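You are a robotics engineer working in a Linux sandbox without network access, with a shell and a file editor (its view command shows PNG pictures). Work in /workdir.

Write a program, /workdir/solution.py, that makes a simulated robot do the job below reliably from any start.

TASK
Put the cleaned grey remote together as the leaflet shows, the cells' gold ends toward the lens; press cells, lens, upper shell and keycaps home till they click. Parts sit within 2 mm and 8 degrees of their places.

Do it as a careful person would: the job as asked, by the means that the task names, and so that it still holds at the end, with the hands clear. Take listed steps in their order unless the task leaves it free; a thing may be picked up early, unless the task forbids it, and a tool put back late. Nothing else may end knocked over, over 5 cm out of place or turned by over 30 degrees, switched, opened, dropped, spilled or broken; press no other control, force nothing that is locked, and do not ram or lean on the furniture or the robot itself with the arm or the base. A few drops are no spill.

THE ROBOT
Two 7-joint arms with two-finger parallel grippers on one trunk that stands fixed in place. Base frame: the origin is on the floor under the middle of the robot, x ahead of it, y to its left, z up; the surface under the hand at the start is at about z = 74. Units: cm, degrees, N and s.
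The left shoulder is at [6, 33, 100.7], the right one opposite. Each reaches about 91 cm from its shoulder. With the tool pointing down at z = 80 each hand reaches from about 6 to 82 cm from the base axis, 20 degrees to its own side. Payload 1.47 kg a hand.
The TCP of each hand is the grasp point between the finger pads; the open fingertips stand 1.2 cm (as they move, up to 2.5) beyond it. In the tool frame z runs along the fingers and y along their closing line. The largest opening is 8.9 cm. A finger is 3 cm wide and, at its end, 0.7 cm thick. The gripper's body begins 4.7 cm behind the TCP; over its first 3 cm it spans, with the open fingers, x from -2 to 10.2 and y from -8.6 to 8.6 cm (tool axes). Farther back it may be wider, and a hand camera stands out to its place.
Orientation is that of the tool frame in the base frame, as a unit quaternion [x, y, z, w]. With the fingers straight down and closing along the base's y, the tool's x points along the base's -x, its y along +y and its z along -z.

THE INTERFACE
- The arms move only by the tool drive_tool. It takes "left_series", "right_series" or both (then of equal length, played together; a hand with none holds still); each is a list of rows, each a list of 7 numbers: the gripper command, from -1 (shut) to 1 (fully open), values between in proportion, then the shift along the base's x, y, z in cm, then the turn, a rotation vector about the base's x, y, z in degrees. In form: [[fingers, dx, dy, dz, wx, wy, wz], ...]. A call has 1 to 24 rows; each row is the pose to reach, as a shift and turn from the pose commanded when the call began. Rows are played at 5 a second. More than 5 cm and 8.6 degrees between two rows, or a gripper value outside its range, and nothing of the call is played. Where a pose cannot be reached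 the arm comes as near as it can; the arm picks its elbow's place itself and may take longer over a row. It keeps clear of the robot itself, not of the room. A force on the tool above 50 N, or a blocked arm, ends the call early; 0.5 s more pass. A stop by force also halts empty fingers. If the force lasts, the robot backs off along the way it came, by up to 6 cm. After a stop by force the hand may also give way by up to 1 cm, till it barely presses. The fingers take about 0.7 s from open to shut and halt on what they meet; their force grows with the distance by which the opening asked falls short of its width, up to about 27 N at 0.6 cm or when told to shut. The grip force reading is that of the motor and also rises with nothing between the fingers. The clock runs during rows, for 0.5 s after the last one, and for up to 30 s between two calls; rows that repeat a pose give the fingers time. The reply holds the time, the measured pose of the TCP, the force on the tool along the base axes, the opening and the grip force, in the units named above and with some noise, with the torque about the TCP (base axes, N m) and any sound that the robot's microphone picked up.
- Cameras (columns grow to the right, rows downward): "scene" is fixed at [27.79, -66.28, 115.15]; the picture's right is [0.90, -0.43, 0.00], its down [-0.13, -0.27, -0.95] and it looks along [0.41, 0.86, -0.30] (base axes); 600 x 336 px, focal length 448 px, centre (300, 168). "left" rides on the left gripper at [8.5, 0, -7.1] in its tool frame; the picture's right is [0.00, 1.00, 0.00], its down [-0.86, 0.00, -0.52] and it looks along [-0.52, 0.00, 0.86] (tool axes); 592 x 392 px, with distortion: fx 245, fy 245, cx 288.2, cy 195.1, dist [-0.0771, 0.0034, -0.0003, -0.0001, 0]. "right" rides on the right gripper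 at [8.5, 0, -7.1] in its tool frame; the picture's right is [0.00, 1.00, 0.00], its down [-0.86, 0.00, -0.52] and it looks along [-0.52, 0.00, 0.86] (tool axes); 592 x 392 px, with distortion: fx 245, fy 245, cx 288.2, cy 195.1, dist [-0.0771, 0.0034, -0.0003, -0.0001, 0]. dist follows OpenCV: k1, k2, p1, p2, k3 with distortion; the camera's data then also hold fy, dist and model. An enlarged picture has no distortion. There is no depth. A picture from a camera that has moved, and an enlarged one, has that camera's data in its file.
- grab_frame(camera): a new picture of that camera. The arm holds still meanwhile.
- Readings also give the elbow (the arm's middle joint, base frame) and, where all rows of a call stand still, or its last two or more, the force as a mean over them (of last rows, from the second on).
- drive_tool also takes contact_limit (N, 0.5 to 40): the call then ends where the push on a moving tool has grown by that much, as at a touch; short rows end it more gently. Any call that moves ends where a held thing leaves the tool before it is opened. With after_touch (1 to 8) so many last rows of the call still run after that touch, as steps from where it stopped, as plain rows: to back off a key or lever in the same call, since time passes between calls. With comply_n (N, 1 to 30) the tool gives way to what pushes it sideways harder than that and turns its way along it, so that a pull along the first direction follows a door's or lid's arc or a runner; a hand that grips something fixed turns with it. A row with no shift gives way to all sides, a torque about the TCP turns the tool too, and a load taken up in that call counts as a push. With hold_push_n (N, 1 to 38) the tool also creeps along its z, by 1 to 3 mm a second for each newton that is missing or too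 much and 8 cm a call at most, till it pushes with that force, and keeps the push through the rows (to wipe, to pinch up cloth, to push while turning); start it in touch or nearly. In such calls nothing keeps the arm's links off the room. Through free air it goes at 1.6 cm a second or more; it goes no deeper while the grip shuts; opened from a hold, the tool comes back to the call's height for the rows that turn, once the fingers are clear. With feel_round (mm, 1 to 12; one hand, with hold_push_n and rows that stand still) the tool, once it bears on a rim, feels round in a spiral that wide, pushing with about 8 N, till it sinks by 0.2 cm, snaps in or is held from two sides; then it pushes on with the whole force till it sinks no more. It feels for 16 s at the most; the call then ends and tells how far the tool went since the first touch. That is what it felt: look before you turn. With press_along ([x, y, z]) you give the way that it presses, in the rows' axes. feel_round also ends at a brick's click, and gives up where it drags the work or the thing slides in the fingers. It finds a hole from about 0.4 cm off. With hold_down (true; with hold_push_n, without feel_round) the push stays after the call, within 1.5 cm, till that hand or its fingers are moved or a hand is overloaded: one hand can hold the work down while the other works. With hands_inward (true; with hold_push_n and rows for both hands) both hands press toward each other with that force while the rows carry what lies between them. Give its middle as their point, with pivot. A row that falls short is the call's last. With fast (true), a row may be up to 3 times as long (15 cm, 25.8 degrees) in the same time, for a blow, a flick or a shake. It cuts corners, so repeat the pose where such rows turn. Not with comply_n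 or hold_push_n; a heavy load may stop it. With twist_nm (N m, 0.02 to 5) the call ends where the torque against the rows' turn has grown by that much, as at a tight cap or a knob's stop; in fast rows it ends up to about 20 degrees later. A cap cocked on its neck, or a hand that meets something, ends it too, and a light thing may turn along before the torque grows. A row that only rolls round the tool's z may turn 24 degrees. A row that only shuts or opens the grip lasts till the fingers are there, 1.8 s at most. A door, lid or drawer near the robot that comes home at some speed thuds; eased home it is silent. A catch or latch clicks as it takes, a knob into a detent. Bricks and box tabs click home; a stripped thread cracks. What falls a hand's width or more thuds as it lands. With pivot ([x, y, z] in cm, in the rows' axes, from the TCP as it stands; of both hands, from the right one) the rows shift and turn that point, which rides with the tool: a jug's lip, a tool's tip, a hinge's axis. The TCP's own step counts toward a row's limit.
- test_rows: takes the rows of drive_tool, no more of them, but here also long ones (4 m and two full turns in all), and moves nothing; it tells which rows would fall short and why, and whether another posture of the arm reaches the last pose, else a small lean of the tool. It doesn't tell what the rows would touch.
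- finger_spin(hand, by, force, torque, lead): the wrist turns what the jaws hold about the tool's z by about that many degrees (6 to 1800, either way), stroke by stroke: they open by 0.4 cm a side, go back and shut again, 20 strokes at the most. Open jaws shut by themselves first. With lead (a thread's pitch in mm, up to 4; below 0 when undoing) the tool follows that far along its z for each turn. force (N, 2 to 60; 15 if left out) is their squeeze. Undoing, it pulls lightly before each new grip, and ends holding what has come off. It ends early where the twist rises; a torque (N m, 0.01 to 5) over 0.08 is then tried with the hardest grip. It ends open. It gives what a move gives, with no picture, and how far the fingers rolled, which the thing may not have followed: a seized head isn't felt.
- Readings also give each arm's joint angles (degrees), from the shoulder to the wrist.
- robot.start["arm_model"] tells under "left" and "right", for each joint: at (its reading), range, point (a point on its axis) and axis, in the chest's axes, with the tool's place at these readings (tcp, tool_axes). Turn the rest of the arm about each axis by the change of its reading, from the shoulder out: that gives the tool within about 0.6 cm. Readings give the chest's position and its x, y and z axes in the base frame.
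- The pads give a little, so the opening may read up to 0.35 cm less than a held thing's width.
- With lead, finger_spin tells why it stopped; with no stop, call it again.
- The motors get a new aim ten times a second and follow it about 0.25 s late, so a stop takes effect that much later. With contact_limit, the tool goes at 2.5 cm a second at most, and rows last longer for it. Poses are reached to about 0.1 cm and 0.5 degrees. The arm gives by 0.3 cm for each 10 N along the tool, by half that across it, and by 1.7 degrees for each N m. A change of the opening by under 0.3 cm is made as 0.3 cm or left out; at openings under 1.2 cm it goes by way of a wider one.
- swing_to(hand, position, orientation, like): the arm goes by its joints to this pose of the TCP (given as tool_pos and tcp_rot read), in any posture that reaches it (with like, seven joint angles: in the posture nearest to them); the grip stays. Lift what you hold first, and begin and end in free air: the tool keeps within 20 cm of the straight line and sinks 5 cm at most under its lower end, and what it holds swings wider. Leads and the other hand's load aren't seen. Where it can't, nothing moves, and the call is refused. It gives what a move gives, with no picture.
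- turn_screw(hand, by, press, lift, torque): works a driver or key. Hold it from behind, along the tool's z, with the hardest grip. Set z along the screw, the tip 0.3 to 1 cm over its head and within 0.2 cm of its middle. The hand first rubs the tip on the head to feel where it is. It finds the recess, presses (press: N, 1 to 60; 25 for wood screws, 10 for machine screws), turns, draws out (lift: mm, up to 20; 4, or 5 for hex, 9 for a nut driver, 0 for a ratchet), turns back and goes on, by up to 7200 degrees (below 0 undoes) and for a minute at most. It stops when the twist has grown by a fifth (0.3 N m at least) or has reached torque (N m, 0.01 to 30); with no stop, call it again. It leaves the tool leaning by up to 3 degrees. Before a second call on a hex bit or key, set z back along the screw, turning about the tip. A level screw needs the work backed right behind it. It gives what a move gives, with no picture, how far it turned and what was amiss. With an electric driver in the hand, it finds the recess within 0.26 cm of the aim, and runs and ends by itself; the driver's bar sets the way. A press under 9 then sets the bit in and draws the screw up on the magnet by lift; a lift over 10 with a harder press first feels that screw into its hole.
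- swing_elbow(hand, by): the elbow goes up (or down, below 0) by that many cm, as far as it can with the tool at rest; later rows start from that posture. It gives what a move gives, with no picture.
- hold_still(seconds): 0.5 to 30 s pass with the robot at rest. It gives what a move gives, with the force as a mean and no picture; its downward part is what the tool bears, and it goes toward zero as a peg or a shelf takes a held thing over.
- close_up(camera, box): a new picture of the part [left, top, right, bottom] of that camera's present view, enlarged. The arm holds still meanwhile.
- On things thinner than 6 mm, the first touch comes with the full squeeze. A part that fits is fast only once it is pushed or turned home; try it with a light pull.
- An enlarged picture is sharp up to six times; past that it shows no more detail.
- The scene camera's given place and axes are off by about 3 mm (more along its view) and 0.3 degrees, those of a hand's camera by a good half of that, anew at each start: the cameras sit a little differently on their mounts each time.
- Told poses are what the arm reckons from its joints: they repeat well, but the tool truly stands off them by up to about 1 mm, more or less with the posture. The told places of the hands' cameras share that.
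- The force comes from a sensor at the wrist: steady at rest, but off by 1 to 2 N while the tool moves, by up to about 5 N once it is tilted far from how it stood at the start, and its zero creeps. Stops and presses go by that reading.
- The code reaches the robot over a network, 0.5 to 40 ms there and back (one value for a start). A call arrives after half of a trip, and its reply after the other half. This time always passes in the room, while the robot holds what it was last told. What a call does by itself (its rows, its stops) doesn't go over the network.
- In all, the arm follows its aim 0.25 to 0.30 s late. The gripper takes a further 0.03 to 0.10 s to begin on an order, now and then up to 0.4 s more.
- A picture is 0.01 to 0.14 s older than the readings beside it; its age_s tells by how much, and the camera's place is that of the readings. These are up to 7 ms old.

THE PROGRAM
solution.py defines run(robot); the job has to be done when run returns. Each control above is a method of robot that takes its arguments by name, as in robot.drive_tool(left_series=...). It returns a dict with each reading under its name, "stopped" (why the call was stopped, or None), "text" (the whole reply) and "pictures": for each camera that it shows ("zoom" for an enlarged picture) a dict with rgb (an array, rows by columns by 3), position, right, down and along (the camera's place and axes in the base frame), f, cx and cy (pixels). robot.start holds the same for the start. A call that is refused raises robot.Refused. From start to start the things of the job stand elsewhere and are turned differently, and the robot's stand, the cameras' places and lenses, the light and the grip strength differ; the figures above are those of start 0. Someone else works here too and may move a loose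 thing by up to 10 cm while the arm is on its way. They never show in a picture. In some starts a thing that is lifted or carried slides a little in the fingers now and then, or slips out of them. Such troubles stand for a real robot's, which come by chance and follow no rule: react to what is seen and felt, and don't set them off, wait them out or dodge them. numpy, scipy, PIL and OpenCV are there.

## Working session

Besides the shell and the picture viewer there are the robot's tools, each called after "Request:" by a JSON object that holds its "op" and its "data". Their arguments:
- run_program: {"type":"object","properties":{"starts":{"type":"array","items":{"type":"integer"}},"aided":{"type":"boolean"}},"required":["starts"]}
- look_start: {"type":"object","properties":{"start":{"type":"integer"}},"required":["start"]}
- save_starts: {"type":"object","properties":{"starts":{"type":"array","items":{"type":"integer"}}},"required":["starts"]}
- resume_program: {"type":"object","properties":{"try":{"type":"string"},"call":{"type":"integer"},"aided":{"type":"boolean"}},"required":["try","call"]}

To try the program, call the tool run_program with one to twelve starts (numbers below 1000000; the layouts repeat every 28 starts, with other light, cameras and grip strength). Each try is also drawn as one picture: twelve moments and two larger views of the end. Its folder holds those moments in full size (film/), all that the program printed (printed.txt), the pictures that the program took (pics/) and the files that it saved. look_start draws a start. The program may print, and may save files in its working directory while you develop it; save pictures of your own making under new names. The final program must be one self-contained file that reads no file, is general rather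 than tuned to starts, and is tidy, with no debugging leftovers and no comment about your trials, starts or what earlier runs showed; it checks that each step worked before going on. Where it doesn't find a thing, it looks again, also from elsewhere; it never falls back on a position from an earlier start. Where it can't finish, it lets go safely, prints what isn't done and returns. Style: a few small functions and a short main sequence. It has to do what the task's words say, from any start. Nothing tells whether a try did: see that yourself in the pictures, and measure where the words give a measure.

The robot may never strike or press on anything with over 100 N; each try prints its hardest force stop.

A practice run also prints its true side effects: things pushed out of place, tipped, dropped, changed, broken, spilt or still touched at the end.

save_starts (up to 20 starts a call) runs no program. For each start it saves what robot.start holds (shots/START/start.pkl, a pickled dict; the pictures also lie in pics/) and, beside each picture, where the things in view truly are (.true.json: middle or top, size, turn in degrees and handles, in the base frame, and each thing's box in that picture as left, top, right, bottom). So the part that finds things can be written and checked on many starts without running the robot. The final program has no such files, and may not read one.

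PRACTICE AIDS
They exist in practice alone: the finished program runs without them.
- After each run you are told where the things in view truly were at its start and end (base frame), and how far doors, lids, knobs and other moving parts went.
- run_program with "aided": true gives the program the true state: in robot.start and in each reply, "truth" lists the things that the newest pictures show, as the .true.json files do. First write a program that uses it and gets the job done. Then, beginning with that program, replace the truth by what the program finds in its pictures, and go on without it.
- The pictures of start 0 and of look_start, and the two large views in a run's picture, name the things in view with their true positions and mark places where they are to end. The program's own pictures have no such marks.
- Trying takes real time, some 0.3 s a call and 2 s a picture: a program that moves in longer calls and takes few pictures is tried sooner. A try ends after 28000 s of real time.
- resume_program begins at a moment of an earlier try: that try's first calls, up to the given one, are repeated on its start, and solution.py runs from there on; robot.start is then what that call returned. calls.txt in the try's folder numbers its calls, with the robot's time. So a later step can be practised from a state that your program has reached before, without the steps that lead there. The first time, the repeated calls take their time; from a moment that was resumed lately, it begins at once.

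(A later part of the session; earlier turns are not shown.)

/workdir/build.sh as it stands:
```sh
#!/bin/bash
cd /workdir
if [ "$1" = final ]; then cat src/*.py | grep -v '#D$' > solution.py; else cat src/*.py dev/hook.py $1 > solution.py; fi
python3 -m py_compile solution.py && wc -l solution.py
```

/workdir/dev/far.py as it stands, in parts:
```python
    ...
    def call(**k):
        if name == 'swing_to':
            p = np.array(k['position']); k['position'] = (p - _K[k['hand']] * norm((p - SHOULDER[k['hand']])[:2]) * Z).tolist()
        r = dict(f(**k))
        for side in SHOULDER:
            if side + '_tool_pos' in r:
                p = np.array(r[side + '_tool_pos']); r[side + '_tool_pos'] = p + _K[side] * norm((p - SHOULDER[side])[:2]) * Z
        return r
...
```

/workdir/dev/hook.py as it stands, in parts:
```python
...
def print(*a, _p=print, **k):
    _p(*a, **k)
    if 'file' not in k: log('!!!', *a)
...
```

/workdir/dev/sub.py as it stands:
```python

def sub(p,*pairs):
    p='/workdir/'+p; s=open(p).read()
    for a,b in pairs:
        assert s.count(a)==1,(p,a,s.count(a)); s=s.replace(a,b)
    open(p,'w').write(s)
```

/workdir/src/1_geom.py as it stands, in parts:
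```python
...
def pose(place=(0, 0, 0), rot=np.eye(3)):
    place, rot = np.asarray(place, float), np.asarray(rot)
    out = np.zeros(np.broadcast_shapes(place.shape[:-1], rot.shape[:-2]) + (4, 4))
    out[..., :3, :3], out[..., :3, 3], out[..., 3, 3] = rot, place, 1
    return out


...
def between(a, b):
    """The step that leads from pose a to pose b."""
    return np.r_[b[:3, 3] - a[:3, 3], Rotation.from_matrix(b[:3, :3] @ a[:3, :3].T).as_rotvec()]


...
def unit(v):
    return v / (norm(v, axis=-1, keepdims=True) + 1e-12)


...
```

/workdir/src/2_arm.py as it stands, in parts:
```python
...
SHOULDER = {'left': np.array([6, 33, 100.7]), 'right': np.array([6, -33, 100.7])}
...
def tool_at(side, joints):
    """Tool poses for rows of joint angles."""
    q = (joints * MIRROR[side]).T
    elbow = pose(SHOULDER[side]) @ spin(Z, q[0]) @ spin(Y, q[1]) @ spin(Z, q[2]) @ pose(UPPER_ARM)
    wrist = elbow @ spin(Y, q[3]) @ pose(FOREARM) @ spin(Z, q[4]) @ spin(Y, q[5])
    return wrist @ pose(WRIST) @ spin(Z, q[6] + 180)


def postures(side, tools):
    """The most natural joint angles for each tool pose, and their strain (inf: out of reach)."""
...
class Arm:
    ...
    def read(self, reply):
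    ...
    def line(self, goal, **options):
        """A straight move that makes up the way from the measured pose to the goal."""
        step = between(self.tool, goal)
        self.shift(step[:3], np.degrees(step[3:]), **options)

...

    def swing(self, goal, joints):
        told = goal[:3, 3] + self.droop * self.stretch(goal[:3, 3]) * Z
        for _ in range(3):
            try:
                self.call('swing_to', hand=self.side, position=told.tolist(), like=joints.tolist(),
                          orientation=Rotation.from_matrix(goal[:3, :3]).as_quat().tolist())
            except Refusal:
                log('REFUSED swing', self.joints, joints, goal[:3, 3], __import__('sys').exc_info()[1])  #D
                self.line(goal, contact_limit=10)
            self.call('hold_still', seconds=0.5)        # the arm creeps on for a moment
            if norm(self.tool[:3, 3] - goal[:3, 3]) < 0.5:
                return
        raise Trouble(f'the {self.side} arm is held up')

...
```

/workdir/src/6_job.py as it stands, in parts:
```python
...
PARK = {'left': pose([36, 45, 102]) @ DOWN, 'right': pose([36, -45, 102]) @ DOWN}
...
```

```bash
cd /workdir && cat src/4_see.py
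```

```text
# ---------------------------------------------------------------- seeing

# Bounds on a pixel's share of red, its share of green, green less blue, and its brightness (the mat's: 1).
COLOURS = {
    'teal': ((0.0, 0.33), (0.325, 0.40), (-0.07, 0.07), (0.1, 9)),
    'wood': ((0.445, 0.58), (0.295, 0.35), (0.08, 0.19), (0.5, 9)),
    'blue': ((0.0, 0.36), (0.2, 0.36), (-1, -0.075), (0.1, 9)),
    'green': ((0.0, 0.42), (0.41, 1), (0.08, 1), (0.1, 9)),
    'red': ((0.40, 1), (0.0, 0.29), (-1, 0.12), (0.1, 9)),
    'orange': ((0.58, 1), (0.22, 0.315), (0.16, 1), (0.3, 9)),
    'yellow': ((0.44, 1), (0.368, 0.5), (0.24, 1), (0.3, 9)),
    'gold': ((0.44, 0.62), (0.325, 0.368), (0.185, 0.32), (0.4, 9)),
    'white': ((0.345, 0.445), (0.31, 0.355), (0, 0.115), (0.75, 9)),
    'cream': ((0.345, 0.445), (0.31, 0.365), (0.068, 0.125), (0.5, 9)),
    'grey': ((0.345, 0.445), (0.31, 0.355), (0.015, 0.066), (0.75, 9)),
    'black': ((0.335, 0.49), (0.29, 0.37), (-0.03, 0.14), (0, 0.78))}
TEAL = np.array([0.275, 0.356, 0.369])
COMPASS = disc(2, 0)[:, :2].reshape(4, 9, 2)[:, :8].reshape(-1, 2).astype(np.float32)
RANDOM = np.random.default_rng(0)


class View:
    """An enlarged picture of a point, from a hand's camera."""

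    def __init__(self, picture, arm, point):
        self.arm, self.tool, self.opening = arm, arm.tool, arm.opening
        self.offset = np.zeros(3)
        self.axes = np.array([picture['right'], picture['down'], picture['along']]).T
        self.f, self.centre = picture['f'], np.array([picture['cx'], picture['cy']])
        sight = (point - self.eye) @ self.axes
        self.scale = self.f / sight[2]      # pixels to the cm
        self.aim = unit(np.array([np.cross(Y, sight), np.cross(sight, np.cross(Y, sight)), sight])).T
        self.rgb = cv2.GaussianBlur(picture['rgb'].astype(np.float32), (0, 0), 0.7)
        self.grain = 0.3 + np.median(norm(self.rgb[2:] - self.rgb[:-2], axis=2))
        self.clear = np.zeros(self.rgb.shape[:2], np.uint8)
        self.clear[3:-3, 3:-3] = 1

    @property
    def eye(self):
        return put(self.tool, [self.arm.camera])[0] + self.offset

    def project(self, points):
        q = (points - self.eye) @ self.axes
        return q[..., :2] / np.maximum(q[..., 2:], 0.5) * self.f + self.centre

    def ray(self, uv):
        return unit(np.insert((np.array(uv, float) - self.centre) / self.f, 2, 1, -1) @ self.axes.T)

    def on_level(self, uv, z):
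        ray = self.ray(uv)
        return self.eye + ray * (z - self.eye[2]) / np.minimum(ray[..., 2:], -0.1)

    def from_hand(self):
        """The same view in the tool's frame."""
        view = copy(self)
        view.axes, view.tool = self.tool[:3, :3].T @ self.axes, np.eye(4)
        return view

    def shifted(self, by):
        """The same view with the camera moved across and along its line of sight."""
        view = copy(self)
        view.offset = self.axes @ self.aim @ by
        return view

    def without(self, blocks=()):
        """The same view with what the fingers and these convex bodies hide left out."""
        view, cover = copy(self), np.zeros_like(self.clear)
        for block in [*blocks, *(put(self.tool, b) for b in finger_blocks(self.opening))]:
            fill(cover, self.project(block), 1)
        view.clear = self.clear & (1 - cv2.dilate(cover, np.ones((7, 7))))
        return view

    def mask(self, colour):
        rgb = cv2.GaussianBlur(self.rgb, (0, 0), 0.8) * self.arm.gain + 1e-3
        bright = rgb.sum(2)
        r, g, b = rgb.transpose(2, 0, 1) / bright
        within = [(low < v) & (v < high) for v, (low, high) in zip((r, g, g - b, bright), COLOURS[colour])]
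        return np.all(within, 0) & (self.clear > 0)


def across(view, edges, frame, reach):
    """Looks across a model's lines in a picture. Per point: how a step of the frame and a shift of the camera
    move it across its line, the length that it stands for, and the contrast at each half pixel up to `reach`."""
    points, along = edges(view, frame)
    points, along = put(frame, points), along @ frame[:3, :3].T
    pixel = np.clip(view.project(points), 0, np.array(view.clear.shape[::-1]) - 1).astype(int)
    shown = view.clear[pixel[:, 1], pixel[:, 0]] > 0
    length = norm(np.cross(along, unit(points - view.eye)), axis=1) * shown
    shown[0] = True
    points, along, uv = points[shown], along[shown], view.project(points[shown])
    tangent = unit(view.project(points + 0.01 * along) - uv)
    normal = tangent[:, ::-1] * [1, -1]
    line = uv[:, None] + np.arange(-reach - 1.5, reach + 1.6, 0.5)[:, None] * normal[:, None]
    profile = sum(cv2.remap(view.rgb, (line + t * tangent[:, None]).astype(np.float32), None, cv2.INTER_LINEAR,
                            borderMode=cv2.BORDER_REPLICATE) for t in np.arange(-4.5, 5, 1.5)) / 7
    gradient = np.stack([((view.project(points + 0.001 * a) - uv) * normal).sum(1) / 0.001 for a in (X, Y, Z)], 1)
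    return (np.c_[gradient, np.cross(points - frame[:3, 3], gradient), -gradient @ view.axes @ view.aim], length[shown],
            norm(profile[:, 4:] - profile[:, :-4], axis=2) / view.grain)


def peaks(contrast):
    before, here, after = contrast[:, :-2], contrast[:, 1:-1], contrast[:, 2:]
    return np.where((here >= before) & (here > after), here ** 2 / (here ** 2 + 9), 0)


def vote(view, edges, frame, reach):
    """The camera's sideways shift, up to `reach` cm, that brings most of a model's lines onto edges."""
    pixels = np.ceil(reach * view.scale)
    gradient, length, contrast = across(view, edges, frame, pixels)
    merit = np.pad(gaussian_filter1d(peaks(contrast), 3) * length[:, None], [(0, 0), (1, 1)])
    shifts = lattice(*[np.linspace(-reach, reach, 25)] * 2, [0])
    at = np.clip(2 * (shifts @ gradient[:, 6:].T + pixels) + 1.5, 0, merit.shape[1] - 1).astype(int)
    votes = merit[np.arange(len(merit)), at].sum(1) * (1 - 0.2 * (shifts ** 2).sum(1) / reach ** 2)
    return shifts[votes.argmax()]


def match(view, edges, frame, reach):
    """Per point of a model's lines: its gradient, the way to the nearest edge, that edge's strength, and its length."""
    gradient, length, contrast = across(view, edges, frame, reach)
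    s = np.arange(-reach, reach + 0.1, 0.5)
    merit = peaks(contrast) * np.exp(-1.5 * (s / reach) ** 2)
    rows, best = np.arange(len(merit)), merit.argmax(1)
    before, here, after = (contrast[rows, best + k] for k in range(3))
    offset = s[best] + np.clip(0.25 * (before - after) / np.minimum(before - 2 * here + after, -1e-6), -0.5, 0.5)
    return np.c_[gradient, offset, (merit[rows, best] > 0) * (1 - 1 / (1 + (here / 1.5) ** 4)), length]


Fit = namedtuple('Fit', 'pose share evidence shifts')
FLAT, FREE = [0.2, 0.2, 0.005, 0.02, 0.02, 5], [0.2, 0.2, 0.2, 8, 8, 8]       # spreads for `fit`


def fit(views, edges, guess, spread, reaches=(0.25,), depth=0.1):
    """Draws a model's lines onto the edges in the views, from up to `reach` cm away.

    `spread` tells how far the pose is likely to be from the guess (three shifts, three turns), and `depth`
    how far a camera is off along its line of sight. Several views may also be a little off sideways.
    """
    frame, n = guess, len(views)
    prior = np.r_[spread[:3], np.radians(spread[3:]), ([0.05 if n > 1 else 1e-4] * 2 + [depth]) * n] ** -2.0
    for reach in reaches:
        shifts = np.array([vote(view, edges, frame, reach) for view in views])
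        for share in (0.6, 0.45, 0.3, 0.15, 0, 0):
            pixels = [max(3, round(reach * share * view.scale)) for view in views]
            found = [match(view.shifted(s), edges, frame, r) for view, s, r in zip(views, shifts, pixels)]
            offset, strength, length = np.vstack(found)[:, 9:].T
            gradient = np.c_[np.vstack(found)[:, :6], block_diag(*[f[:, 6:9] for f in found])]
            soft, step = np.repeat(pixels, [len(f) for f in found]) / 3, np.zeros(6 + 3 * n)
            for k in (2, 1.3, 1):
                weight = 0.2 * strength * length / (1 + ((offset - gradient @ step) / (k * soft)) ** 2) ** 2
                step = np.linalg.solve(gradient.T * weight @ gradient + np.diag(prior), gradient.T @ (weight * offset)
                                       + prior * np.r_[between(frame, guess), -shifts.ravel()])
            frame, shifts = moved(frame, step[:6]), shifts + step[6:].reshape(n, 3)
    seen = strength * np.exp(-((offset - gradient @ step) / 1.2) ** 2)
    return Fit(frame, seen @ length / (length.sum() + 10), (seen - 0.5) @ length - prior[6:] @ shifts.ravel() ** 2 / 2, shifts)


def outlines(view, points, frames):
    """Corners and sides, in pixels, of the outline of a convex body in many poses."""
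    uv = view.project(put(frames, points)).astype(np.float32)
    corner = np.take_along_axis(uv, (COMPASS @ uv.transpose(0, 2, 1)).argmax(2)[..., None], 1)
    return corner, np.roll(corner, -1, 1) - corner


def overlap(view, sums, points, frames):
    """Sums a picture over the outline of a convex body in many poses; `sums` run along its rows."""
    corner, side = outlines(view, points, frames)
    top, height = corner[..., 1].min(1), np.ptp(corner[..., 1], axis=1)
    y = top[:, None] + height[:, None] * np.linspace(0.025, 0.975, 20, dtype=np.float32)
    down, up = side[..., 1] > 0.01, side[..., 1] < -0.01
    x = corner[..., :1] + (y[:, None] - corner[..., 1:]) * (side[..., 0] / np.where(down | up, side[..., 1], 1))[..., None]
    ends = np.where(down[..., None], x, 1e4).min(1), np.where(up[..., None], x, -1e4).max(1)
    right, left = (cv2.remap(sums, e, y, cv2.INTER_LINEAR, borderMode=cv2.BORDER_REPLICATE) for e in ends)
    return (right - left).mean(1) * height


def evolve(score, frames, spread):
    """Breeds the best-scoring pose from a crowd of them."""
    for size in np.geomspace(1, 0.07, 12):
        frames = np.repeat(frames[np.argsort(-score(frames))[:15]], 10, 0)
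        steps = RANDOM.normal(size=(len(frames), 6)) * size * spread
        steps *= RANDOM.random(steps.shape) < 0.6
        steps[::10] = 0
        frames = moved(frames, steps)
    return frames[score(frames).argmax()]


def patches(view, colour, z):
    """Outline and area of each patch of a colour, as seen on the level z."""
    mask = cv2.morphologyEx(view.mask(colour).astype(np.uint8), cv2.MORPH_OPEN, np.ones((5, 5)))
    for contour in cv2.findContours(mask, cv2.RETR_CCOMP, cv2.CHAIN_APPROX_NONE)[0]:
        if cv2.contourArea(contour, True) < 0:
            outline = view.on_level(contour[:, 0], z)
            yield outline, cv2.contourArea(outline[:, :2].astype(np.float32))


def rectangle(points, z):
    """Pose of the smallest rectangle round some points, with x along it."""
    centre, (a, b), turn = cv2.minAreaRect(points[:, :2].astype(np.float32))
    return pose([*centre, z]) @ spin(Z, turn + 90 * (b > a))


def regions(views):
    """The work mat's outline, and for every big thing its outline and the area of each colour on it."""
    corner, step = np.array([35, -50]), 0.15
    y, x = np.mgrid[:730, :440] * step
    ground = np.dstack([x + corner[0], y + corner[1], 0 * x + MAT + 0.3])
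    seen = {colour: np.zeros(x.shape, np.uint8) for colour in ('any', 'teal', 'wood', 'green', 'cream', 'grey')}
    for view in views:
        uv = view.project(ground).astype(np.float32)
        for colour, layer in seen.items():
            layer |= cv2.remap(view.clear if colour == 'any' else np.uint8(view.mask(colour)), uv, None, cv2.INTER_NEAREST)
    solid = cv2.morphologyEx(seen['any'] & (1 - (seen['teal'] | seen['wood'])), cv2.MORPH_OPEN, np.ones((3, 3)))
    for contour in cv2.findContours(solid, cv2.RETR_EXTERNAL, cv2.CHAIN_APPROX_SIMPLE)[0]:
        cv2.drawContours(solid, [contour], 0, 1, -1)
    solid = cv2.morphologyEx(solid, cv2.MORPH_OPEN, cv2.getStructuringElement(cv2.MORPH_ELLIPSE, (17, 17)))
    count, labels = cv2.connectedComponents(solid)
    mat = cv2.morphologyEx(seen['teal'], cv2.MORPH_OPEN, np.ones((19, 19)))
    return ground[mat > 0], [(ground[labels == k], {c: seen[c][labels == k].sum() * step ** 2 for c in seen}) for k in range(1, count)]


def middle(views, colour, near):
    """Where the lines of sight through the nearest patch of a colour meet."""
    a, b = np.diag([1e-4, 1e-4, 0.01]), np.array([1e-4, 1e-4, 0.01]) * near
    for view in views:
        centres = [outline.mean(0) for outline, area in patches(view, colour, near[2]) if 0.25 < area < 15]
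        if centres:
            ray = unit(min(centres, key=lambda c: norm(c - near)) - view.eye)
            a, b = a + np.eye(3) - np.outer(ray, ray), b + view.eye - ray * (ray @ view.eye)
    return np.linalg.solve(a, b)


def colour_score(shape, colour, views, near):
    """A function that tells how well poses of a part cover its colours in the views, in square cm."""
    paint = [(colour, shape.points)]
    if shape is CELL:
        paint = [('gold', np.maximum(shape.points, [-9, -9, 0.75])), ('black', np.minimum(shape.points, [9, 9, 0.75]))]
    layers = [(view, np.cumsum(view.mask(c) - 0.3 * view.clear, 1, np.float32), points,
               (norm(view.eye - near) / view.f) ** 2 / len(views)) for view in views for c, points in paint]
    return lambda frames: sum(scale * overlap(view, sums, points, frames) for view, sums, points, scale in layers)


def edge_score(shape, views):
    """A function that tells how much of a part's outline runs along edges in the views. Directions are
    squared as complex numbers, so that it is the same which side of an edge is the brighter."""
    def length(view, field, frames):
        corner, side = outlines(view, shape.points, frames)
        along = sum(cv2.remap(field, corner + t * side, None, cv2.INTER_LINEAR) for t in (0.17, 0.5, 0.83)) @ [1, 1j]
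        side = side @ [1, 1j]
        return (along * side.conj() ** 2 / (abs(side) + 1e-6)).real.sum(1) / view.scale

    fields = []
    for view in views:
        down, right = np.gradient(view.rgb.mean(2))
        square = (down - 1j * right) ** 2
        square *= view.clear / (abs(square) + (0.5 * view.grain) ** 2)
        fields.append(cv2.GaussianBlur(np.dstack([square.real, square.imag]).astype(np.float32), (0, 0), 1))
    return lambda frames: sum(length(view, field, frames) for view, field in zip(views, fields))


def flatten(shape, frame):
    """The nearest pose in which a part lies flat on the table, the work mat or, if it is a plate, its supports."""
    up = frame[2, :3]
    faces = np.array([unit(up * [1, 1, 0]), Z] if shape.round else [X, Y, Z])
    face = frame[:3, :3] @ faces[abs(faces @ up).argmax()]
    frame = moved(frame, np.r_[0, 0, 0, unit(np.cross(face * face[2], Z)) * np.arccos(min(1, abs(face[2])))])
    bottom = put(frame, shape.points)[:, 2].min() + shape.size[2] / 2 * (shape is LOWER)
    rises = np.array([TABLE, MAT, MAT + SUPPORT * shape.thin]) - bottom
    return pose(min(rises, key=abs) * Z) @ frame


def locate_big(shape, colour, views, guess):
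    """Fits for a big part either way round, near a guess or else wherever its colour shows."""
    def both_ways(frame):
        fits = [fit(views, shape.edges, frame @ spin(Z, turn), [0.4] * 3 + [3] * 3, (0.45, 0.2)) for turn in (0, 180)]
        return sorted(fits, key=lambda result: -result.evidence)

    options = [both_ways(guess)]
    if options[0][0].share < 0.65 and shape is not LOWER:
        score, spread = colour_score(shape, colour, views, guess[:3, 3]), np.array([1, 1, 0.5, 0.2, 0.1, 0.1])
        start = pose([*guess[:2, 3], MAT + 1.2], guess[:3, :3])
        options += [both_ways(evolve(score, moved(start, 3 * spread * RANDOM.normal(size=(500, 6))), spread)) for _ in range(4)]
    return both_ways(max(options, key=lambda fits: fits[0].evidence)[0].pose)


def locate(shape, colour, views, near, guess=None):
    """Fits for the ways that a small part may lie, the likeliest first."""
    centre, score = middle(views, colour, near), colour_score(shape, colour, views, near)

    def judge(guess, flat, reaches):
        result = fit(views, shape.edges, *((flatten(shape, guess), FLAT) if flat else (guess, FREE)), reaches)
        odds = 15 * score(result.pose[None])[0] + 7 * flat + 3 * (result.pose[2, 2] > 0.9)
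        return result._replace(evidence=result.evidence + len(views) * odds), flat

    rough = [] if guess is None else [judge(guess, False, (0.6, 0.25))]
    for attitude, flat in product((np.eye(4), spin(X, 90), spin(Y, 90)), (True, False)):
        spread = np.array([0.2, 0.2, 0.2, 0 if flat else 0.3, 0 if flat else 0.3, 0.2])
        frames = pose(centre) @ spin(Z, RANDOM.uniform(0, 360, 200)) @ attitude @ pose(-GOLD_END * (shape is CELL))
        frame = evolve(score, moved(frames, RANDOM.normal(size=(200, 6)) * spread), spread)
        rough.append(judge(frame, flat, (0.6, 0.25)))
    rough.sort(key=lambda pair: -pair[0].evidence)
    rolls = pose(GOLD_END) @ spin(X, [0, 180]) @ pose(-GOLD_END) if shape is CELL else spin(X, range(0, 360, 90 if shape is LENS else 180))
    fine = [judge(result.pose @ roll, flat, (0.25, 0.15)) for result, flat in rough[:3] for roll in rolls]
    return sorted((result for result, _ in rough + fine), key=lambda result: -result.evidence)


def locate_on_shell(shape, views, shell):
    """The likeliest pose of a part on the upper shell, told by its edges alone."""
    def score(frames):
        return on_edges(frames) - 30 * np.maximum(0, shell[2, 3] + 0.95 - frames[:, 2, 3])     # not sunk into it

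    on_edges, fits = edge_score(shape, views), []
    for x, y, attitude in product(range(-7, 8, 2), (-1.4, 1.4), spin(X, [0, 90])):
        places = [x, y, 1.5] + RANDOM.uniform(-1, 1, (2000, 3)) * [1.3, 1.6, 0.5]
        frames = shell @ pose(places) @ spin(Z, RANDOM.uniform(0, 360, 2000)) @ attitude
        fits.append(fit(views, shape.edges, evolve(score, frames, np.repeat([0.2, 0.3], 3)), FREE, (0.2,)))
    keep(views, shape, max(fits, key=lambda result: result.evidence))  #D
    log('on shell', [(round(f.evidence), round(f.share, 2)) for f in sorted(fits, key=lambda f: -f.evidence)[:5]])  #D
    return max(fits, key=lambda result: result.evidence).pose


def at_rest(views, shape, frame):
    """A fitted pose, made quite flat where it nearly is."""
    flat = flatten(shape, frame)
    step = between(frame, flat)
    if not -0.25 - 0.1 * shape.big < step[2] < 0.35 or norm(step[3:]) * shape.size.max() > 0.15 + 0.3 * shape.big:
        return frame
    return fit(views, shape.edges, flat, FLAT, (0.2,)).pose
```

```bash
cd /workdir && sed -n 88,235p src/6_job.py; grep -h REFUSED runs/03*/*/printed.txt | head -20; ls runs | tail -8
```

```text
        arm.grip(5)
        rows, outward = [(45, -7)] * wide + [(50, 12), (59, 23), (69, 33)], np.sign(SHOULDER[side]) * Y
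        for (x, tilt), y in zip(rows + rows[::-1], np.repeat([33, 11], len(rows))):
            eyes = [x, 0, 106] + y * outward + RANDOM.uniform(-2, 2, (12, 3))
            tools = pose(eyes) @ spin(Y, -tilt) @ DOWN @ pose(-CAMERA)
            travel(arm, tools[postures(side, tools)[1].argmin()], self.relief())
            aim = put(arm.tool, [CAMERA + [-7, 0, 32.3]])[0]
            views.append(arm.snap(aim, 12).without())
            if wide and y > 20:
                views.append(arm.snap(aim + 18 * outward, 10).without())
            if self.mat is None and x != 59:
                close = arm.snap(put(arm.tool, [[1, 0, 1]])[0], 2.6).from_hand()
                mounts.append(arm.camera - fit([close], finger_edges, np.eye(4), [0.3] * 3 + [0.01] * 3, (0.45,), 1e-4).pose[:3, 3])
        if mounts:
            arm.camera = np.median(mounts, 0)
            arm.gain = np.float32(TEAL / np.median(np.vstack([view.rgb[view.mask('teal')] for view in views]), 0))
            log('gauge', side, arm.camera - CAMERA, np.ptp(mounts, axis=0), 1 / arm.gain)  #D
        return views

    def survey(self, wide=False):
        """Takes stock of the table anew."""
        views = [view for side in sorted(SHOULDER, key=lambda s: s != self.arm.side) for view in self.scan(side, wide)]
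        mat, big = regions(views)
        if len(mat) < 10000:
            return print('the work mat is not to be seen')
        first, self.things = self.mat is None, []
        if first:
            self.mat = rectangle(mat, (TABLE + MAT) / 2)
        for outline, area in big:
            log('region', outline.mean(0), {c: round(a) for c, a in area.items()})  #D
            if outline[:, 0].mean() > self.mat[0, 3] + 14 and area['green'] < area['any'] / 2:
                self.fixed += [prism(outline, 0) + [0.56 * k, 0, k] for k in range(26)] * first     # the leaflet leans back
            else:
                self.list_big(outline, area)
        self.list_small(views)
        if self.upper:
            self.things.append(Thing('white', self.upper.block))
            self.things[-1].doubt = UNLIKELY
        log('spots', ' '.join(f'{t.colour}{t.place[:2].round(1)}{t.doubt:.1f}' for t in self.things if t.doubt < 10))  #D

    def list_big(self, outline, area):
        """Lists each big part whose colour shows in a region. Those at the remote or far off the mat are unlikely."""
        for part in STEPS[len(self.seated):]:
            if part.shape.big and area[part.colour] > 25:
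                shape = LOWER if part.shape is UPPER and self.remote is None and area['any'] > 117 else part.shape
                thing = Thing(part.colour, prism(outline, 2.1), shape, rectangle(outline, MAT + 0.8 * (shape is not LOWER)))
                at_remote = self.remote is not None and thing.distance(self.remote[:3, 3]) < 0
                thing.doubt = abs(np.log(area[part.colour] / np.prod(shape.size[:2])))
                thing.doubt += UNLIKELY * (at_remote or off_mat(self.mat, thing.place) > 4)
                self.things.append(thing)

    def list_small(self, views):
        """Lists the small patches of the parts' colours. Those on something else or in its shadow are unlikely."""
        ground = self.relief()
        for colour in sorted({part.colour for part in STEPS if not part.shape.big}):
            found = [patch for view in views for patch in patches(view, colour, MAT + 0.65) if 0.3 < patch[1] < 12]
            for outline, area in sorted(found, key=lambda patch: -patch[1]):
                thing = Thing(colour, prism(outline, 1.45))
                below = np.percentile(ground.at(outline), 90 if colour == 'black' else 50) - MAT
                astray = off_mat(self.mat, thing.place)
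                thing.doubt = abs(np.log(area / 3)) + astray / 5 + UNLIKELY * (below > 0.2)
                if below < 4 and astray < 25 and all(
                        norm(other.place - thing.place) > 1.7 for other in self.things if other.colour == colour):
                    self.things.append(thing)

    def look(self, point, distance, slant, span, earlier):
        """A close-up of a point, by the arm that has the easier way to it."""
        relief = self.relief()
        options = {side: viewpoint(arm, point, distance, slant, earlier, relief) for side, arm in self.arms.items()}
        side = min(options, key=lambda s: options[s][0] + 2 * (s != self.arm.side))
        if np.isinf(options[side][0]):
            raise Trouble('it lies out of reach')
        travel(self.use(side), options[side][1], relief)
        return self.arm.snap(point, span).without()

    def examine_big(self, thing):
        """Finds the pose of a shell, the circuit board or the key mat."""
        shape, near, views = thing.shape, thing.place, []
        for count in range(1, 5):
            views.append(self.look(near, 27, 22, 9.5, views))
            if count > 1:
                best, rival = locate_big(shape, thing.colour, views, thing.pose)
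                near = best.pose[:3, 3]
                log('big', shape.size, best.pose[:3, 3], f'q {best.share:.2f} ev {best.evidence:.0f} {rival.evidence:.0f}')  #D
                if best.share > 0.62 and best.evidence > rival.evidence + 10:
                    break
        keep(views, shape, best)  #D
        if best.share > 0.5:
            thing.put_at(shape, at_rest(views, shape, best.pose))
            thing.origin = self.origins.setdefault(shape, thing.pose)
            compare(thing)  #D

    def examine_small(self, thing):
        """Looks at a patch from several sides, until it is plain what lies there and which way up."""
        shapes = list(dict.fromkeys(p.shape for p in STEPS if p.colour == thing.colour and not p.shape.big))
        twins = [t.block for t in self.things + self.seated if t.known and t.colour == thing.colour and not t.shape.big]
        near, views = thing.place, []
        blends = thing.colour == 'white' and self.upper and self.upper.distance(near) < 0
        if blends:
            thing.pose = self.search_shell()
            near = thing.pose[:3, 3]
        for count in range(1, 6):
            views.append(self.look(near, 16, 42, 1.1 + 0.7 * shapes[0].size.max(), views).without(twins))
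            if not any(area > 0.25 for _, area in patches(views[0], thing.colour, near[2])):
                log('absent', thing.colour, near)  #D
                return
            near = near if blends else middle(views, thing.colour, near)
            if count > 1:
                fits = [(f, shape) for shape in shapes for f in locate(shape, thing.colour, views, near, thing.pose)]
                best, shape = max(fits, key=lambda pair: pair[0].evidence)
                rivals = [f.evidence for f, s in fits if s is not shape or angle(f.pose[:3, 2], best.pose[:3, 2]) > 30]
                log('small', thing.colour, shape.size, f'n {count} tilt {angle(best.pose[:3, 2], Z):.0f} q {best.share:.2f} ev {best.evidence:.0f} {max(rivals, default=0):.0f}')  #D
                if best.evidence > max(rivals, default=0) + 20 and best.share > 0.62 or count > 2 and best.share < 0.5:
                    break
        keep(views, shape, best)  #D
        if best.share > 0.55 and all(norm(t.place - best.pose[:3, 3]) > 0.7 for t in self.things + self.seated if t.known):
            frame = at_rest(views, shape, best.pose)
            thing.put_at(shape, frame @ spin(Z, np.degrees(np.arctan2(frame[2, 1], frame[2, 0])) * shape.round))
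            thing.origin = frame
            compare(thing)  #D
            self.note_surroundings(thing, views)

    def search_shell(self):
        """Looks over the upper shell for a white keycap, whose colour does not show on it."""
        views = []
        for _ in range(3):
            views.append(self.look(self.upper.place, 22, 28, 8.5, views).without(self.fitted))
        return locate_on_shell(ROUND, views, self.upper.pose)

    def note_surroundings(self, thing, views):
        """Drops the patches that a part explains; notes the chocks and the mat's edge near it."""
        own = Relief([put(thing.pose, thing.shape.points * (1 + 0.7 / thing.shape.size))])
        self.things = [t for t in self.things if t.shape or own.at(t.place) == TABLE]
        views = [view.without([thing.block]) for view in views]
        self.mat = fit(views, WORK_MAT.edges, self.remote @ pose([0, 0, (TABLE - MAT) / 2]) @ spin(Z, 90),
                       [0.2, 0.2, 0.01, 0.01, 0.01, 0.3], (0.35,)).pose
        for view in views:
            for outline, area in patches(view, 'black', MAT + 0.17):
                speck = outline.mean(0)
                if 0.04 < area < 0.5 and (abs(put(inv(self.mat), [speck])[0, :2]) < WORK_MAT.size[:2] / 2 - 1).all() \
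                        and norm(speck - self.remote[:3, 3]) > 10:
                    self.fixed.append(disc(0.5, MAT + 0.33, speck[:2]))

    def examine(self, thing):
        """Gets to know a thing, or strikes it off the list."""
        if thing in self.things and not thing.known:
            try:
                (self.examine_big if thing.shape and thing.shape.big else self.examine_small)(thing)
035_start3004
035_start3005
035_start3006
035_start3007
035_start3008
035_start3009
035_start3010
035_start3011grep: runs/03*/*/printed.txt: No such file or directory
```

```bash
cd /workdir && ls runs/035_start3006; cat lg.py; grep -r -h REFUSED runs/03[1-5]_* --include=*.txt | head -20
```

```text
calls.txt
dev.log
film
film.png
k0056.jpg
k0084.jpg
k0088.jpg
k0106.jpg
k0112.jpg
k0115.jpg
k0123.jpg
k0148.jpg
k0154.jpg
k0159.jpg
k0169.jpg
k0194.jpg
k0202.jpg
k0206.jpg
k0211.jpg
k0221.jpg
k0243.jpg
k0247.jpg
k0250.jpg
k0265.jpg
k0276.jpg
k0282.jpg
k0286.jpg
k0289.jpg
k0301.jpg
k0314.jpg
k0320.jpg
k0324.jpg
k0327.jpg
k0336.jpg
k0360.jpg
k0364.jpg
k0367.jpg
k0375.jpg
k0401.jpg
k0404.jpg
k0412.jpg
k0438.jpg
k0447.jpg
k0464.jpg
k0472.jpg
k0476.jpg
k0479.jpg
k0512.jpg
k0518.jpg
k0521.jpg
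k0531.jpg
k0560.jpg
k0565.jpg
k0575.jpg
k0606.jpg
k0610.jpg
k0613.jpg
k0624.jpg
k0653.jpg
k0657.jpg
k0660.jpg
k0671.jpg
k0698.jpg
k0704.jpg
k0707.jpg
k0716.jpg
k0744.jpg
k0750.jpg
k0753.jpg
k0763.jpg
k0788.jpg
k0794.jpg
k0797.jpg
k0805.jpg
k0835.jpg
k0841.jpg
k0844.jpg
k0859.jpg
k0863.jpg
k0866.jpg
k0874.jpg
k9999.jpg
pics
pics.pkl
printed.txt
solution.py
import sys,glob,re
for run in sorted(sum([glob.glob('/workdir/runs/'+a+'*') for a in sys.argv[1:]],[])):
    L=open(run+'/dev.log').read().split('\n'); print('==',run.split('/')[-1]); prev=''; tries=0
    for l in L:
        b=re.sub(r' \d+s\]',']',l); b=re.sub(r'\s+',' ',b).replace('[ ','['); show=False
        if '!!!' in l or 'REFUSED' in l or 'STOP' in l or 'absent' in l or 'direct False' in l or 'thud' in l: show=True
        if 'SLID' in l: b=prev; show=True
        m=re.search(r'truth .* err \[(.*)\] tilt (\S+) (\d+)',l)
        if m:
            e=max(abs(float(x)) for x in m[1].split()); n=re.search(r' n (\d)',prev)
            if e>0.2 or ('cell' not in l and abs(float(m[2])-float(m[3]))>4) or (n and int(n[1])>3): show=True; b=re.sub(r'small \w+ \[.*?\]','',prev)+b[b.index(']')+1:].replace(' keycap','')
        if re.search(r'\] short',l):
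            tries+=1; sh.append(l.split()[3])
        if 'PLAN' in l: tries=0; sh=[]; name=' '.join(l.split()[3:5])
        if ('] HOME' in l) and tries>1: show=True; b=b[:b.index(']')+1]+f' {name} shorts '+' '.join(sh)
        if 'spots' in l and len(sys.argv)>1 and int(l[1:l.index(' ')])>60: show=True; b=b[:b.index(']')+1]+' survey'
        if show: print(b[:170])
        prev=re.sub(r'\s+',' ',re.sub(r' \d+s\]',']',l)).replace('[ ','[')
```

```bash
cd /workdir && grep -h -A3 REFUSED runs/03[1-5]_*/dev.log | cut -c1-420 | head -40
```

```text
[137 166s] REFUSED swing [  26.5   64.    -3.6   45.    -1.8   65.4 -138.5] [34.32 57.98  5.41 52.6   0.   75.48 37.74] [58.78  8.96 81.85] it found no way there; nothing moved
[140 175s] in hand [0.03 0.01 0.03] q 0.84 [0.01 0.01 0.05] pitch -0.3 q 0.85
[143 182s] descend [ 0.03  0.04 -0.02] [ 0.3 -0.3  1. ] stopped in row 18 (right hand): the force on the tool changed by as much as was asked; the commanded pose now lies on the row's line, as far along as the tool got
[143 182s] short -0.02 rest 0
--
[484 629s] REFUSED swing [ 17.1  56.5   9.8  60.9   1.5  51.1 141.2] [  39.91   62.15   -9.95   46.73    0.     59.28 -143.83] [69.47  8.67 84.08] it found no way there; nothing moved
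[486 635s] REFUSED swing [ 61.   78.1 -75.4  53.   72.9  71.1 175.4] [  39.91   62.15   -9.95   46.73    0.     59.28 -143.83] [69.47  8.67 84.08] it found no way there; nothing moved
[488 637s] REFUSED swing [ 61.7  82.  -83.5  52.4  80.8  75.  175.5] [  39.91   62.15   -9.95   46.73    0.     59.28 -143.83] [69.47  8.67 84.08] it found no way there; nothing moved
[490 639s] !!! green keycap: the right arm is held up
[501 656s] descend [ 0.02  0.02 -0.05] [-0.8 -0.3  0.2] stopped in row 19 (right hand): the force on the tool changed by as much as was asked; the commanded pose now lies on the row's line, as far along as the tool got
[509 663s] small green [3.6  1.5  1.31] n 2 tilt 0 q 0.87 ev 377 362
```

```bash
cd /workdir && grep -l REFUSED runs/*/dev.log | tail; cat > dev/swingtest.py <<'EOF'


def run(robot):
    arm = Arm(robot, 'right')
    left = Arm(robot, 'left')
    left.swing(PARK['left'], postures('left', PARK['left'][None])[0][0])
    def go(tool, q):
        try:
            arm.call('swing_to', hand='right', position=tool[:3, 3].tolist(), like=list(map(float, q)), orientation=Rotation.from_matrix(tool[:3, :3]).as_quat().tolist())
            return 'ok ' + str(arm.joints)
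        except Refusal as r:
            return 'REFUSED ' + str(r)
    def lifted(t, lift):
        return pose(unit(SHOULDER['right'] + 40 * Z - t[:3, 3]) * lift) @ t
    for a, b in (([17.1, 56.5, 9.8, 60.9, 1.5, 51.1, 141.2], [39.91, 62.15, -9.95, 46.73, 0., 59.28, -143.83]),
                 ([26.5, 64., -3.6, 45., -1.8, 65.4, -138.5], [34.32, 57.98, 5.41, 52.6, 0., 75.48, 37.74])):
        a, b = np.array(a), np.array(b)
        A, B = tool_at('right', a), tool_at('right', b)
        print('A', A[:3, 3], 'B', B[:3, 3])
        def back():
            h = lifted(A, 15)
            go(lifted(arm.tool, 15), arm.joints) if arm.tool[2, 3] < 92 else 0
            go(h, postures('right', h[None])[0][0])
            print('  back', go(A, a))
        back()
        print('direct', go(B, b))
        back()
        m = (a + b) / 2
        print('mid', go(tool_at('right', m), m), go(B, b))
        for lift in (3, 7, 12):
            back()
            arm.line(lifted(A, lift))
            h = lifted(B, lift)
            print('lift', lift, go(h, postures('right', h[None])[0][0]))
EOF
./build.sh dev/swingtest.py
```

```text
runs/027_start152/dev.log
runs/027_start156/dev.log
runs/028_start201/dev.log
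runs/028_start208/dev.log
runs/028_start212/dev.log
runs/028_start216/dev.log
runs/029_start224/dev.log
runs/029_start231/dev.log
runs/034_start2005/dev.log
runs/035_start3006/dev.log
1578 solution.py
```

Request:
{"op": "run_program", "data": {"starts": [3006], "aided": true}}

```text
start 3006: the program ran to its end; ended at 142 s after 49 calls; force stops 0; side effects: none; picture: runs/036_start3006/film.png
truly, at the start (base frame, cm): green circuit board middle [67.0, 28.0, 75.7], turned -90.0 degrees; cream key mat middle [67.0, 36.0, 75.7], turned -90.0 degrees; black and gold cell middle [76.5, -20.6, 75.4], turned 5.0 degrees; black and gold cell middle [54.2, -20.9, 74.5], turned -173.0 degrees; dark red lens middle [77.4, -7.2, 75.3], turned -58.0 degrees; upper remote shell middle [67.0, 19.8, 75.6], turned -90.0 degrees; round red keycap middle [59.0, -2.5, 75.5], turned -90.0 degrees; round black keycap middle [64.0, -6.5, 75.5], turned -90.0 degrees; long blue keycap middle [77.4, 1.3, 75.5], turned 142.0 degrees; long green keycap middle [80.6, -12.7, 74.7], turned -174.0 degrees; square orange keycap middle [59.0, -11.0, 75.5], turned -90.0 degrees; square yellow keycap middle [64.0, 2.0, 75.5], turned -90.0 degrees; round white keycap middle [59.0, 2.0, 75.5], turned -90.0 degrees; round white keycap middle [68.2, -2.0, 75.5], turned -90.0 degrees; round white keycap middle [64.5, -11.0, 75.5], turned -90.0 degrees; round white keycap middle [60.8, -18.2, 75.5], turned 43.0 degrees
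truly, at the end (base frame, cm): green circuit board middle [67.0, 28.0, 75.7], turned -90.0 degrees; cream key mat middle [67.0, 36.0, 75.7], turned -90.0 degrees; black and gold cell middle [76.5, -20.6, 75.4], turned 5.0 degrees; black and gold cell middle [54.2, -20.9, 74.5], turned -173.0 degrees; dark red lens middle [77.4, -7.2, 75.3], turned -58.0 degrees; upper remote shell middle [67.0, 19.8, 75.6], turned -90.0 degrees; round red keycap middle [59.0, -2.5, 75.5], turned -90.0 degrees; round black keycap middle [64.0, -6.5, 75.5], turned -90.0 degrees; long blue keycap middle [77.4, 1.3, 75.5], turned 142.0 degrees; long green keycap middle [80.6, -12.7, 74.7], turned -174.0 degrees; square orange keycap middle [59.0, -11.0, 75.5], turned -90.0 degrees; square yellow keycap middle [64.0, 2.0, 75.5], turned -90.0 degrees; round white keycap middle [59.0, 2.0, 75.5], turned -90.0 degrees; round white keycap middle [68.2, -2.0, 75.5], turned -90.0 degrees; round white keycap middle [64.5, -11.0, 75.5], turned -90.0 degrees; round white keycap middle [60.8, -18.2, 75.5], turned 43.0 degrees
A [72.98 -1.83 81.7 ] B [69.47  8.67 84.07]
  back ok [ 18.   56.5   8.3  60.7   3.1  51.4 140.3]
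direct ok [  39.    62.2   -7.8   46.4   -2.3   59.5 -143. ]
  back ok [ 18.   56.6   8.4  60.5   2.9  51.4 140.9]
mid ok [27.6 59.4  1.8 53.8 -1.2 55.2 -0.8] ok [  38.6   62.3   -6.9   46.2   -3.4   59.7 -142.5]
  back ok [ 18.1  56.3   8.1  61.1   3.4  51.  140.5]
lift 3 ok [  28.5   52.5   12.6   61.1  -22.6   56.2 -133.9]
  back ok [ 18.1  56.4   8.1  60.9   3.4  51.  140.1]
lift 7 ok [  27.6   42.9   11.9   73.6  -20.8   53.5 -133.7]
  back ok [ 18.1  56.6   8.1  60.4   3.4  51.5 140.1]
lift 12 ok [  25.    32.4   13.8   86.   -20.5   51.8 -132.7]
A [73.4  -3.56 81.31] B [58.78  8.95 81.85]
  back ok [  27.5   64.3   -5.9   44.7    0.2   65.7 -139.2]
direct ok [35.3 58.1  3.4 52.2  1.7 75.8 37.2]
  back ok [  26.9   64.4   -4.7   44.3   -0.8   65.9 -138.7]
mid ok [ 30.8  60.7   0.1  49.4  -0.2  70.1 -50.7] ok [34.4 57.5  5.2 53.5  0.2 74.8 37.8]
  back ok [  27.3   64.4   -5.3   44.5   -0.3   65.7 -139.1]
lift 3 ok [33.7 49.6  5.6 64.2  0.3 72.4 37.6]
  back ok [  26.9   64.8   -4.7   43.6   -0.8   66.3 -138.9]
lift 7 ok [32.4 40.2  6.6 75.9  0.3 69.8 37.9]
  back ok [  27.5   64.7   -5.9   43.9    0.3   66.1 -139.1]
lift 12 ok [31.1 30.3  7.3 86.5  1.  69.3 37.5]
```

```bash
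cd /workdir && sed -n 478,494p runs/035_start3006/calls.txt | cut -c1-260; cat > dev/swingtest.py <<'EOF'


def run(robot):
    arm = Arm(robot, 'right')
    arm.command = -1
    def go(tool, q):
        try:
            arm.call('swing_to', hand='right', position=tool[:3, 3].tolist(), like=list(map(float, q)), orientation=Rotation.from_matrix(tool[:3, :3]).as_quat().tolist())
            return 'ok ' + str(arm.joints)
        except Refusal as r:
            return 'REFUSED ' + str(r)
    def lifted(t, lift):
        return pose(unit(SHOULDER['right'] + 40 * Z - t[:3, 3]) * lift) @ t
    a, b = arm.joints, np.array([39.91, 62.15, -9.95, 46.73, 0., 59.28, -143.83])
    A, B = arm.tool, tool_at('right', b)
    print('A', a, A[:3, 3], 'B', B[:3, 3])
    print('direct', go(B, b))
    print('  back', go(A, a))
    m = (a + b) / 2
    print('mid', go(tool_at('right', m), m), go(B, b))
    print('  back', go(tool_at('right', m), m), go(A, a))
    for lift in (3, 7, 12):
        arm.line(lifted(A, lift))
        here, q = arm.tool, arm.joints
        h = lifted(B, lift)
        print('lift', lift, go(h, postures('right', h[None])[0][0]))
        print('  back', go(here, q))
EOF
./build.sh dev/swingtest.py
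```

```text
478 620.9 s hold_still
479 620.9 s close_up
480 622.3 s drive_tool
481 623.0 s drive_tool
482 626.6 s drive_tool
483 627.7 s drive_tool
484 629.1 s drive_tool
485 633.8 s drive_tool
486 634.8 s hold_still
487 636.4 s drive_tool
488 637.4 s hold_still
489 638.2 s drive_tool
490 639.2 s hold_still
491 640.5 s drive_tool
492 641.5 s drive_tool
493 645.6 s swing_to
494 646.6 s hold_still
1571 solution.py
```

Request:
{"op": "resume_program", "data": {"try": "035_start3006", "call": 484, "aided": true}}

```text
start 3006: the program ran to its end; ended at 636 s after 15 calls; force stops 0; side effects: bk channel is still touched; picture: runs/037_start3006/film.png
truly, at the start (base frame, cm): green circuit board middle [67.0, 28.0, 75.7], turned -90.0 degrees; cream key mat middle [67.0, 36.0, 75.7], turned -90.0 degrees; black and gold cell middle [76.5, -20.6, 75.4], turned 5.0 degrees; black and gold cell middle [54.2, -20.9, 74.5], turned -173.0 degrees; dark red lens middle [77.4, -7.2, 75.3], turned -58.0 degrees; upper remote shell middle [67.0, 19.8, 75.6], turned -90.0 degrees; round red keycap middle [59.0, -2.5, 75.5], turned -90.0 degrees; round black keycap middle [64.0, -6.5, 75.5], turned -90.0 degrees; long blue keycap middle [77.4, 1.3, 75.5], turned 142.0 degrees; long green keycap middle [80.6, -12.7, 74.7], turned -174.0 degrees; square orange keycap middle [59.0, -11.0, 75.5], turned -90.0 degrees; square yellow keycap middle [64.0, 2.0, 75.5], turned -90.0 degrees; round white keycap middle [59.0, 2.0, 75.5], turned -90.0 degrees; round white keycap middle [68.2, -2.0, 75.5], turned -90.0 degrees; round white keycap middle [64.5, -11.0, 75.5], turned -90.0 degrees; round white keycap middle [60.8, -18.2, 75.5], turned 43.0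 degrees
truly, at the end (base frame, cm): green circuit board middle [66.9, 10.0, 76.5], turned -90.0 degrees; cream key mat middle [67.0, 10.0, 76.7], turned -90.0 degrees; black and gold cell middle [64.0, 8.9, 75.8], turned -90.0 degrees; black and gold cell middle [64.0, 11.1, 75.7], turned -90.0 degrees; upper remote shell middle [67.0, 10.0, 76.9], turned -90.0 degrees; round red keycap middle [73.9, 11.3, 77.9], turned -71.0 degrees; round black keycap middle [73.9, 8.5, 77.9], turned -63.0 degrees; long blue keycap middle [77.4, 1.3, 75.5], turned 142.0 degrees; long green keycap middle [64.8, -5.2, 86.4], turned -30.0 degrees; square orange keycap middle [59.0, -11.0, 75.5], turned -90.0 degrees; square yellow keycap middle [64.0, 2.0, 75.5], turned -90.0 degrees; round white keycap middle [59.0, 2.0, 75.5], turned -90.0 degrees; round white keycap middle [68.2, -2.0, 75.5], turned -90.0 degrees; round white keycap middle [64.5, -11.0, 75.5], turned -90.0 degrees; round white keycap middle [60.8, -18.2, 75.5], turned 43.0 degrees; lower remote shell middle [67.0, 10.0, 75.9], turned -90.0 degrees
A [ 17.1  56.5   9.8  60.9   1.5  51.1 141.2] [72.93 -1.82 81.69] B [69.47  8.67 84.07]
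direct REFUSED it found no way there; nothing moved
  back ok [ 17.1  56.5   9.8  60.9   1.5  51.1 141.2]
mid REFUSED it found no way there; nothing moved REFUSED it found no way there; nothing moved
  back REFUSED it found no way there; nothing moved ok [ 17.1  56.5   9.8  60.9   1.5  51.1 141.2]
lift 3 REFUSED it found no way there; nothing moved
  back ok [ 16.1  49.   10.1  70.9   2.2  49.  141. ]
lift 7 REFUSED it found no way there; nothing moved
  back ok [ 14.8  39.9  10.5  82.6   3.3  46.3 140.6]
lift 12 REFUSED it found no way there; nothing moved
  back ok [ 13.3  29.9  11.2  93.4   5.   45.5 139.7]
```

```bash
cd /workdir && python3 - <<'EOF'
exec(open('dev/sub.py').read())
sub('src/2_arm.py', ("""                self.line(goal, contact_limit=10)
            self.call('hold_still'""", """                self.steer(goal, joints)
            self.call('hold_still'"""),
("""    def swing(self, goal, joints):
""", """    def steer(self, goal, joints):
        \"\"\"Follows the way of a swing in straight moves, as far as nothing is touched.\"\"\"
        for tool in [*tool_at(self.side, np.linspace(self.joints, joints, 6)[1:-1]), goal]:
            self.line(tool, contact_limit=10)
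            if self.stopped:
                return

    def swing(self, goal, joints):
"""))
EOF
cat > dev/swingtest.py <<'EOF'


def run(robot):
    arm = Arm(robot, 'right')
    arm.command = -1
    a, b = arm.joints, np.array([39.91, 62.15, -9.95, 46.73, 0., 59.28, -143.83])
    A, B = arm.tool, tool_at('right', b)
    print('A', a, A[:3, 3], 'B', B[:3, 3])
    arm.swing(B, b)
    print('there', arm.joints, between(arm.tool, B), arm.opening)
    arm.swing(A, a)
    print('back', arm.joints, between(arm.tool, A), arm.opening)
EOF
./build.sh dev/swingtest.py
```

```text
1563 solution.py
```

Request:
{"op": "resume_program", "data": {"try": "035_start3006", "call": 484, "aided": true}}

```text
start 3006: the program ran to its end; ended at 655 s after 15 calls; force stops 0; side effects: none; picture: runs/038_start3006/film.png
truly, at the start (base frame, cm): green circuit board middle [67.0, 28.0, 75.7], turned -90.0 degrees; cream key mat middle [67.0, 36.0, 75.7], turned -90.0 degrees; black and gold cell middle [76.5, -20.6, 75.4], turned 5.0 degrees; black and gold cell middle [54.2, -20.9, 74.5], turned -173.0 degrees; dark red lens middle [77.4, -7.2, 75.3], turned -58.0 degrees; upper remote shell middle [67.0, 19.8, 75.6], turned -90.0 degrees; round red keycap middle [59.0, -2.5, 75.5], turned -90.0 degrees; round black keycap middle [64.0, -6.5, 75.5], turned -90.0 degrees; long blue keycap middle [77.4, 1.3, 75.5], turned 142.0 degrees; long green keycap middle [80.6, -12.7, 74.7], turned -174.0 degrees; square orange keycap middle [59.0, -11.0, 75.5], turned -90.0 degrees; square yellow keycap middle [64.0, 2.0, 75.5], turned -90.0 degrees; round white keycap middle [59.0, 2.0, 75.5], turned -90.0 degrees; round white keycap middle [68.2, -2.0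, 75.5], turned -90.0 degrees; round white keycap middle [64.5, -11.0, 75.5], turned -90.0 degrees; round white keycap middle [60.8, -18.2, 75.5], turned 43.0 degrees
truly, at the end (base frame, cm): upper remote shell middle [67.0, 10.0, 76.9], turned -90.0 degrees; round red keycap middle [73.9, 11.3, 77.9], turned -71.0 degrees; round black keycap middle [73.9, 8.5, 77.9], turned -63.0 degrees; long blue keycap middle [77.4, 1.3, 75.5], turned 142.0 degrees; long green keycap middle [73.8, 1.0, 75.5], turned 15.0 degrees; square orange keycap middle [59.0, -11.0, 75.5], turned -90.0 degrees; square yellow keycap middle [64.0, 2.0, 75.5], turned -90.0 degrees; round white keycap middle [59.0, 2.0, 75.5], turned -90.0 degrees; round white keycap middle [68.2, -2.0, 75.5], turned -90.0 degrees; round white keycap middle [64.5, -11.0, 75.5], turned -90.0 degrees; round white keycap middle [60.8, -18.2, 75.5], turned 43.0 degrees; lower remote shell middle [67.0, 10.0, 75.9], turned -90.0 degrees; repair plate middle [67.0, 10.0, 74.8], turned -90.0 degrees; remote leaflet middle [96.0, 7.2, 87.3], turned -88.0 degrees
A [ 17.1  56.5   9.8  60.9   1.5  51.1 141.2] [72.93 -1.82 81.69] B [69.47  8.67 84.07]
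there [  20.6   67.6   40.    43.9  -49.7   67.8 -128.2] [ 0.01  0.01  0.01  0.   -0.    0.01] 1.48
back [ 17.1  56.4   9.8  61.    1.3  51.2 141.3] [-0.01  0.01 -0.05 -0.    0.    0.  ] 0.0
```

```bash
cd /workdir && tail -16 runs/038_start3006/calls.txt; cat runs/038_start3006/dev.log 2>/dev/null | cut -c1-300 | tail; ls runs/038_start3006 runs/038_start3006/film
```

```text
482 626.6 s drive_tool
483 627.7 s drive_tool
484 629.1 s drive_tool
485 631.4 s drive_tool
486 633.8 s drive_tool
487 636.1 s drive_tool
488 638.5 s drive_tool
489 640.9 s drive_tool
490 641.9 s hold_still
491 644.2 s drive_tool
492 646.6 s drive_tool
493 648.9 s drive_tool
494 651.3 s drive_tool
495 652.3 s hold_still
496 654.1 s swing_to
497 655.1 s hold_still
[0 0s] !!! A [ 17.1  56.5   9.8  60.9   1.5  51.1 141.2] [72.93 -1.82 81.69] B [69.47  8.67 84.07]
[0 0s] REFUSED swing [ 17.1  56.5   9.8  60.9   1.5  51.1 141.2] [  39.91   62.15   -9.95   46.73    0.     59.28 -143.83] [69.47  8.67 84.07] it found no way there; nothing moved
[0 0s] !!! there [  20.6   67.6   40.    43.9  -49.7   67.8 -128.2] [ 0.01  0.01  0.01  0.   -0.    0.01] 1.48
[0 0s] REFUSED swing [  20.6   67.6   40.    43.9  -49.7   67.8 -128.2] [ 17.1  56.5   9.8  60.9   1.5  51.1 141.2] [72.93 -1.82 81.69] it found no way there; nothing moved
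[0 0s] !!! back [ 17.1  56.4   9.8  61.    1.3  51.2 141.3] [-0.01  0.01 -0.05 -0.    0.    0.  ] 0.0
runs/038_start3006:
calls.txt
dev.log
film
film.png
printed.txt
solution.py

runs/038_start3006/film:
00_628s.png
01_628s.png
02_628s.png
03_628s.png
04_628s.png
05_628s.png
06_655s.png
07_655s.png
08_655s.png
09_655s.png
10_655s.png
11_655s.png
```

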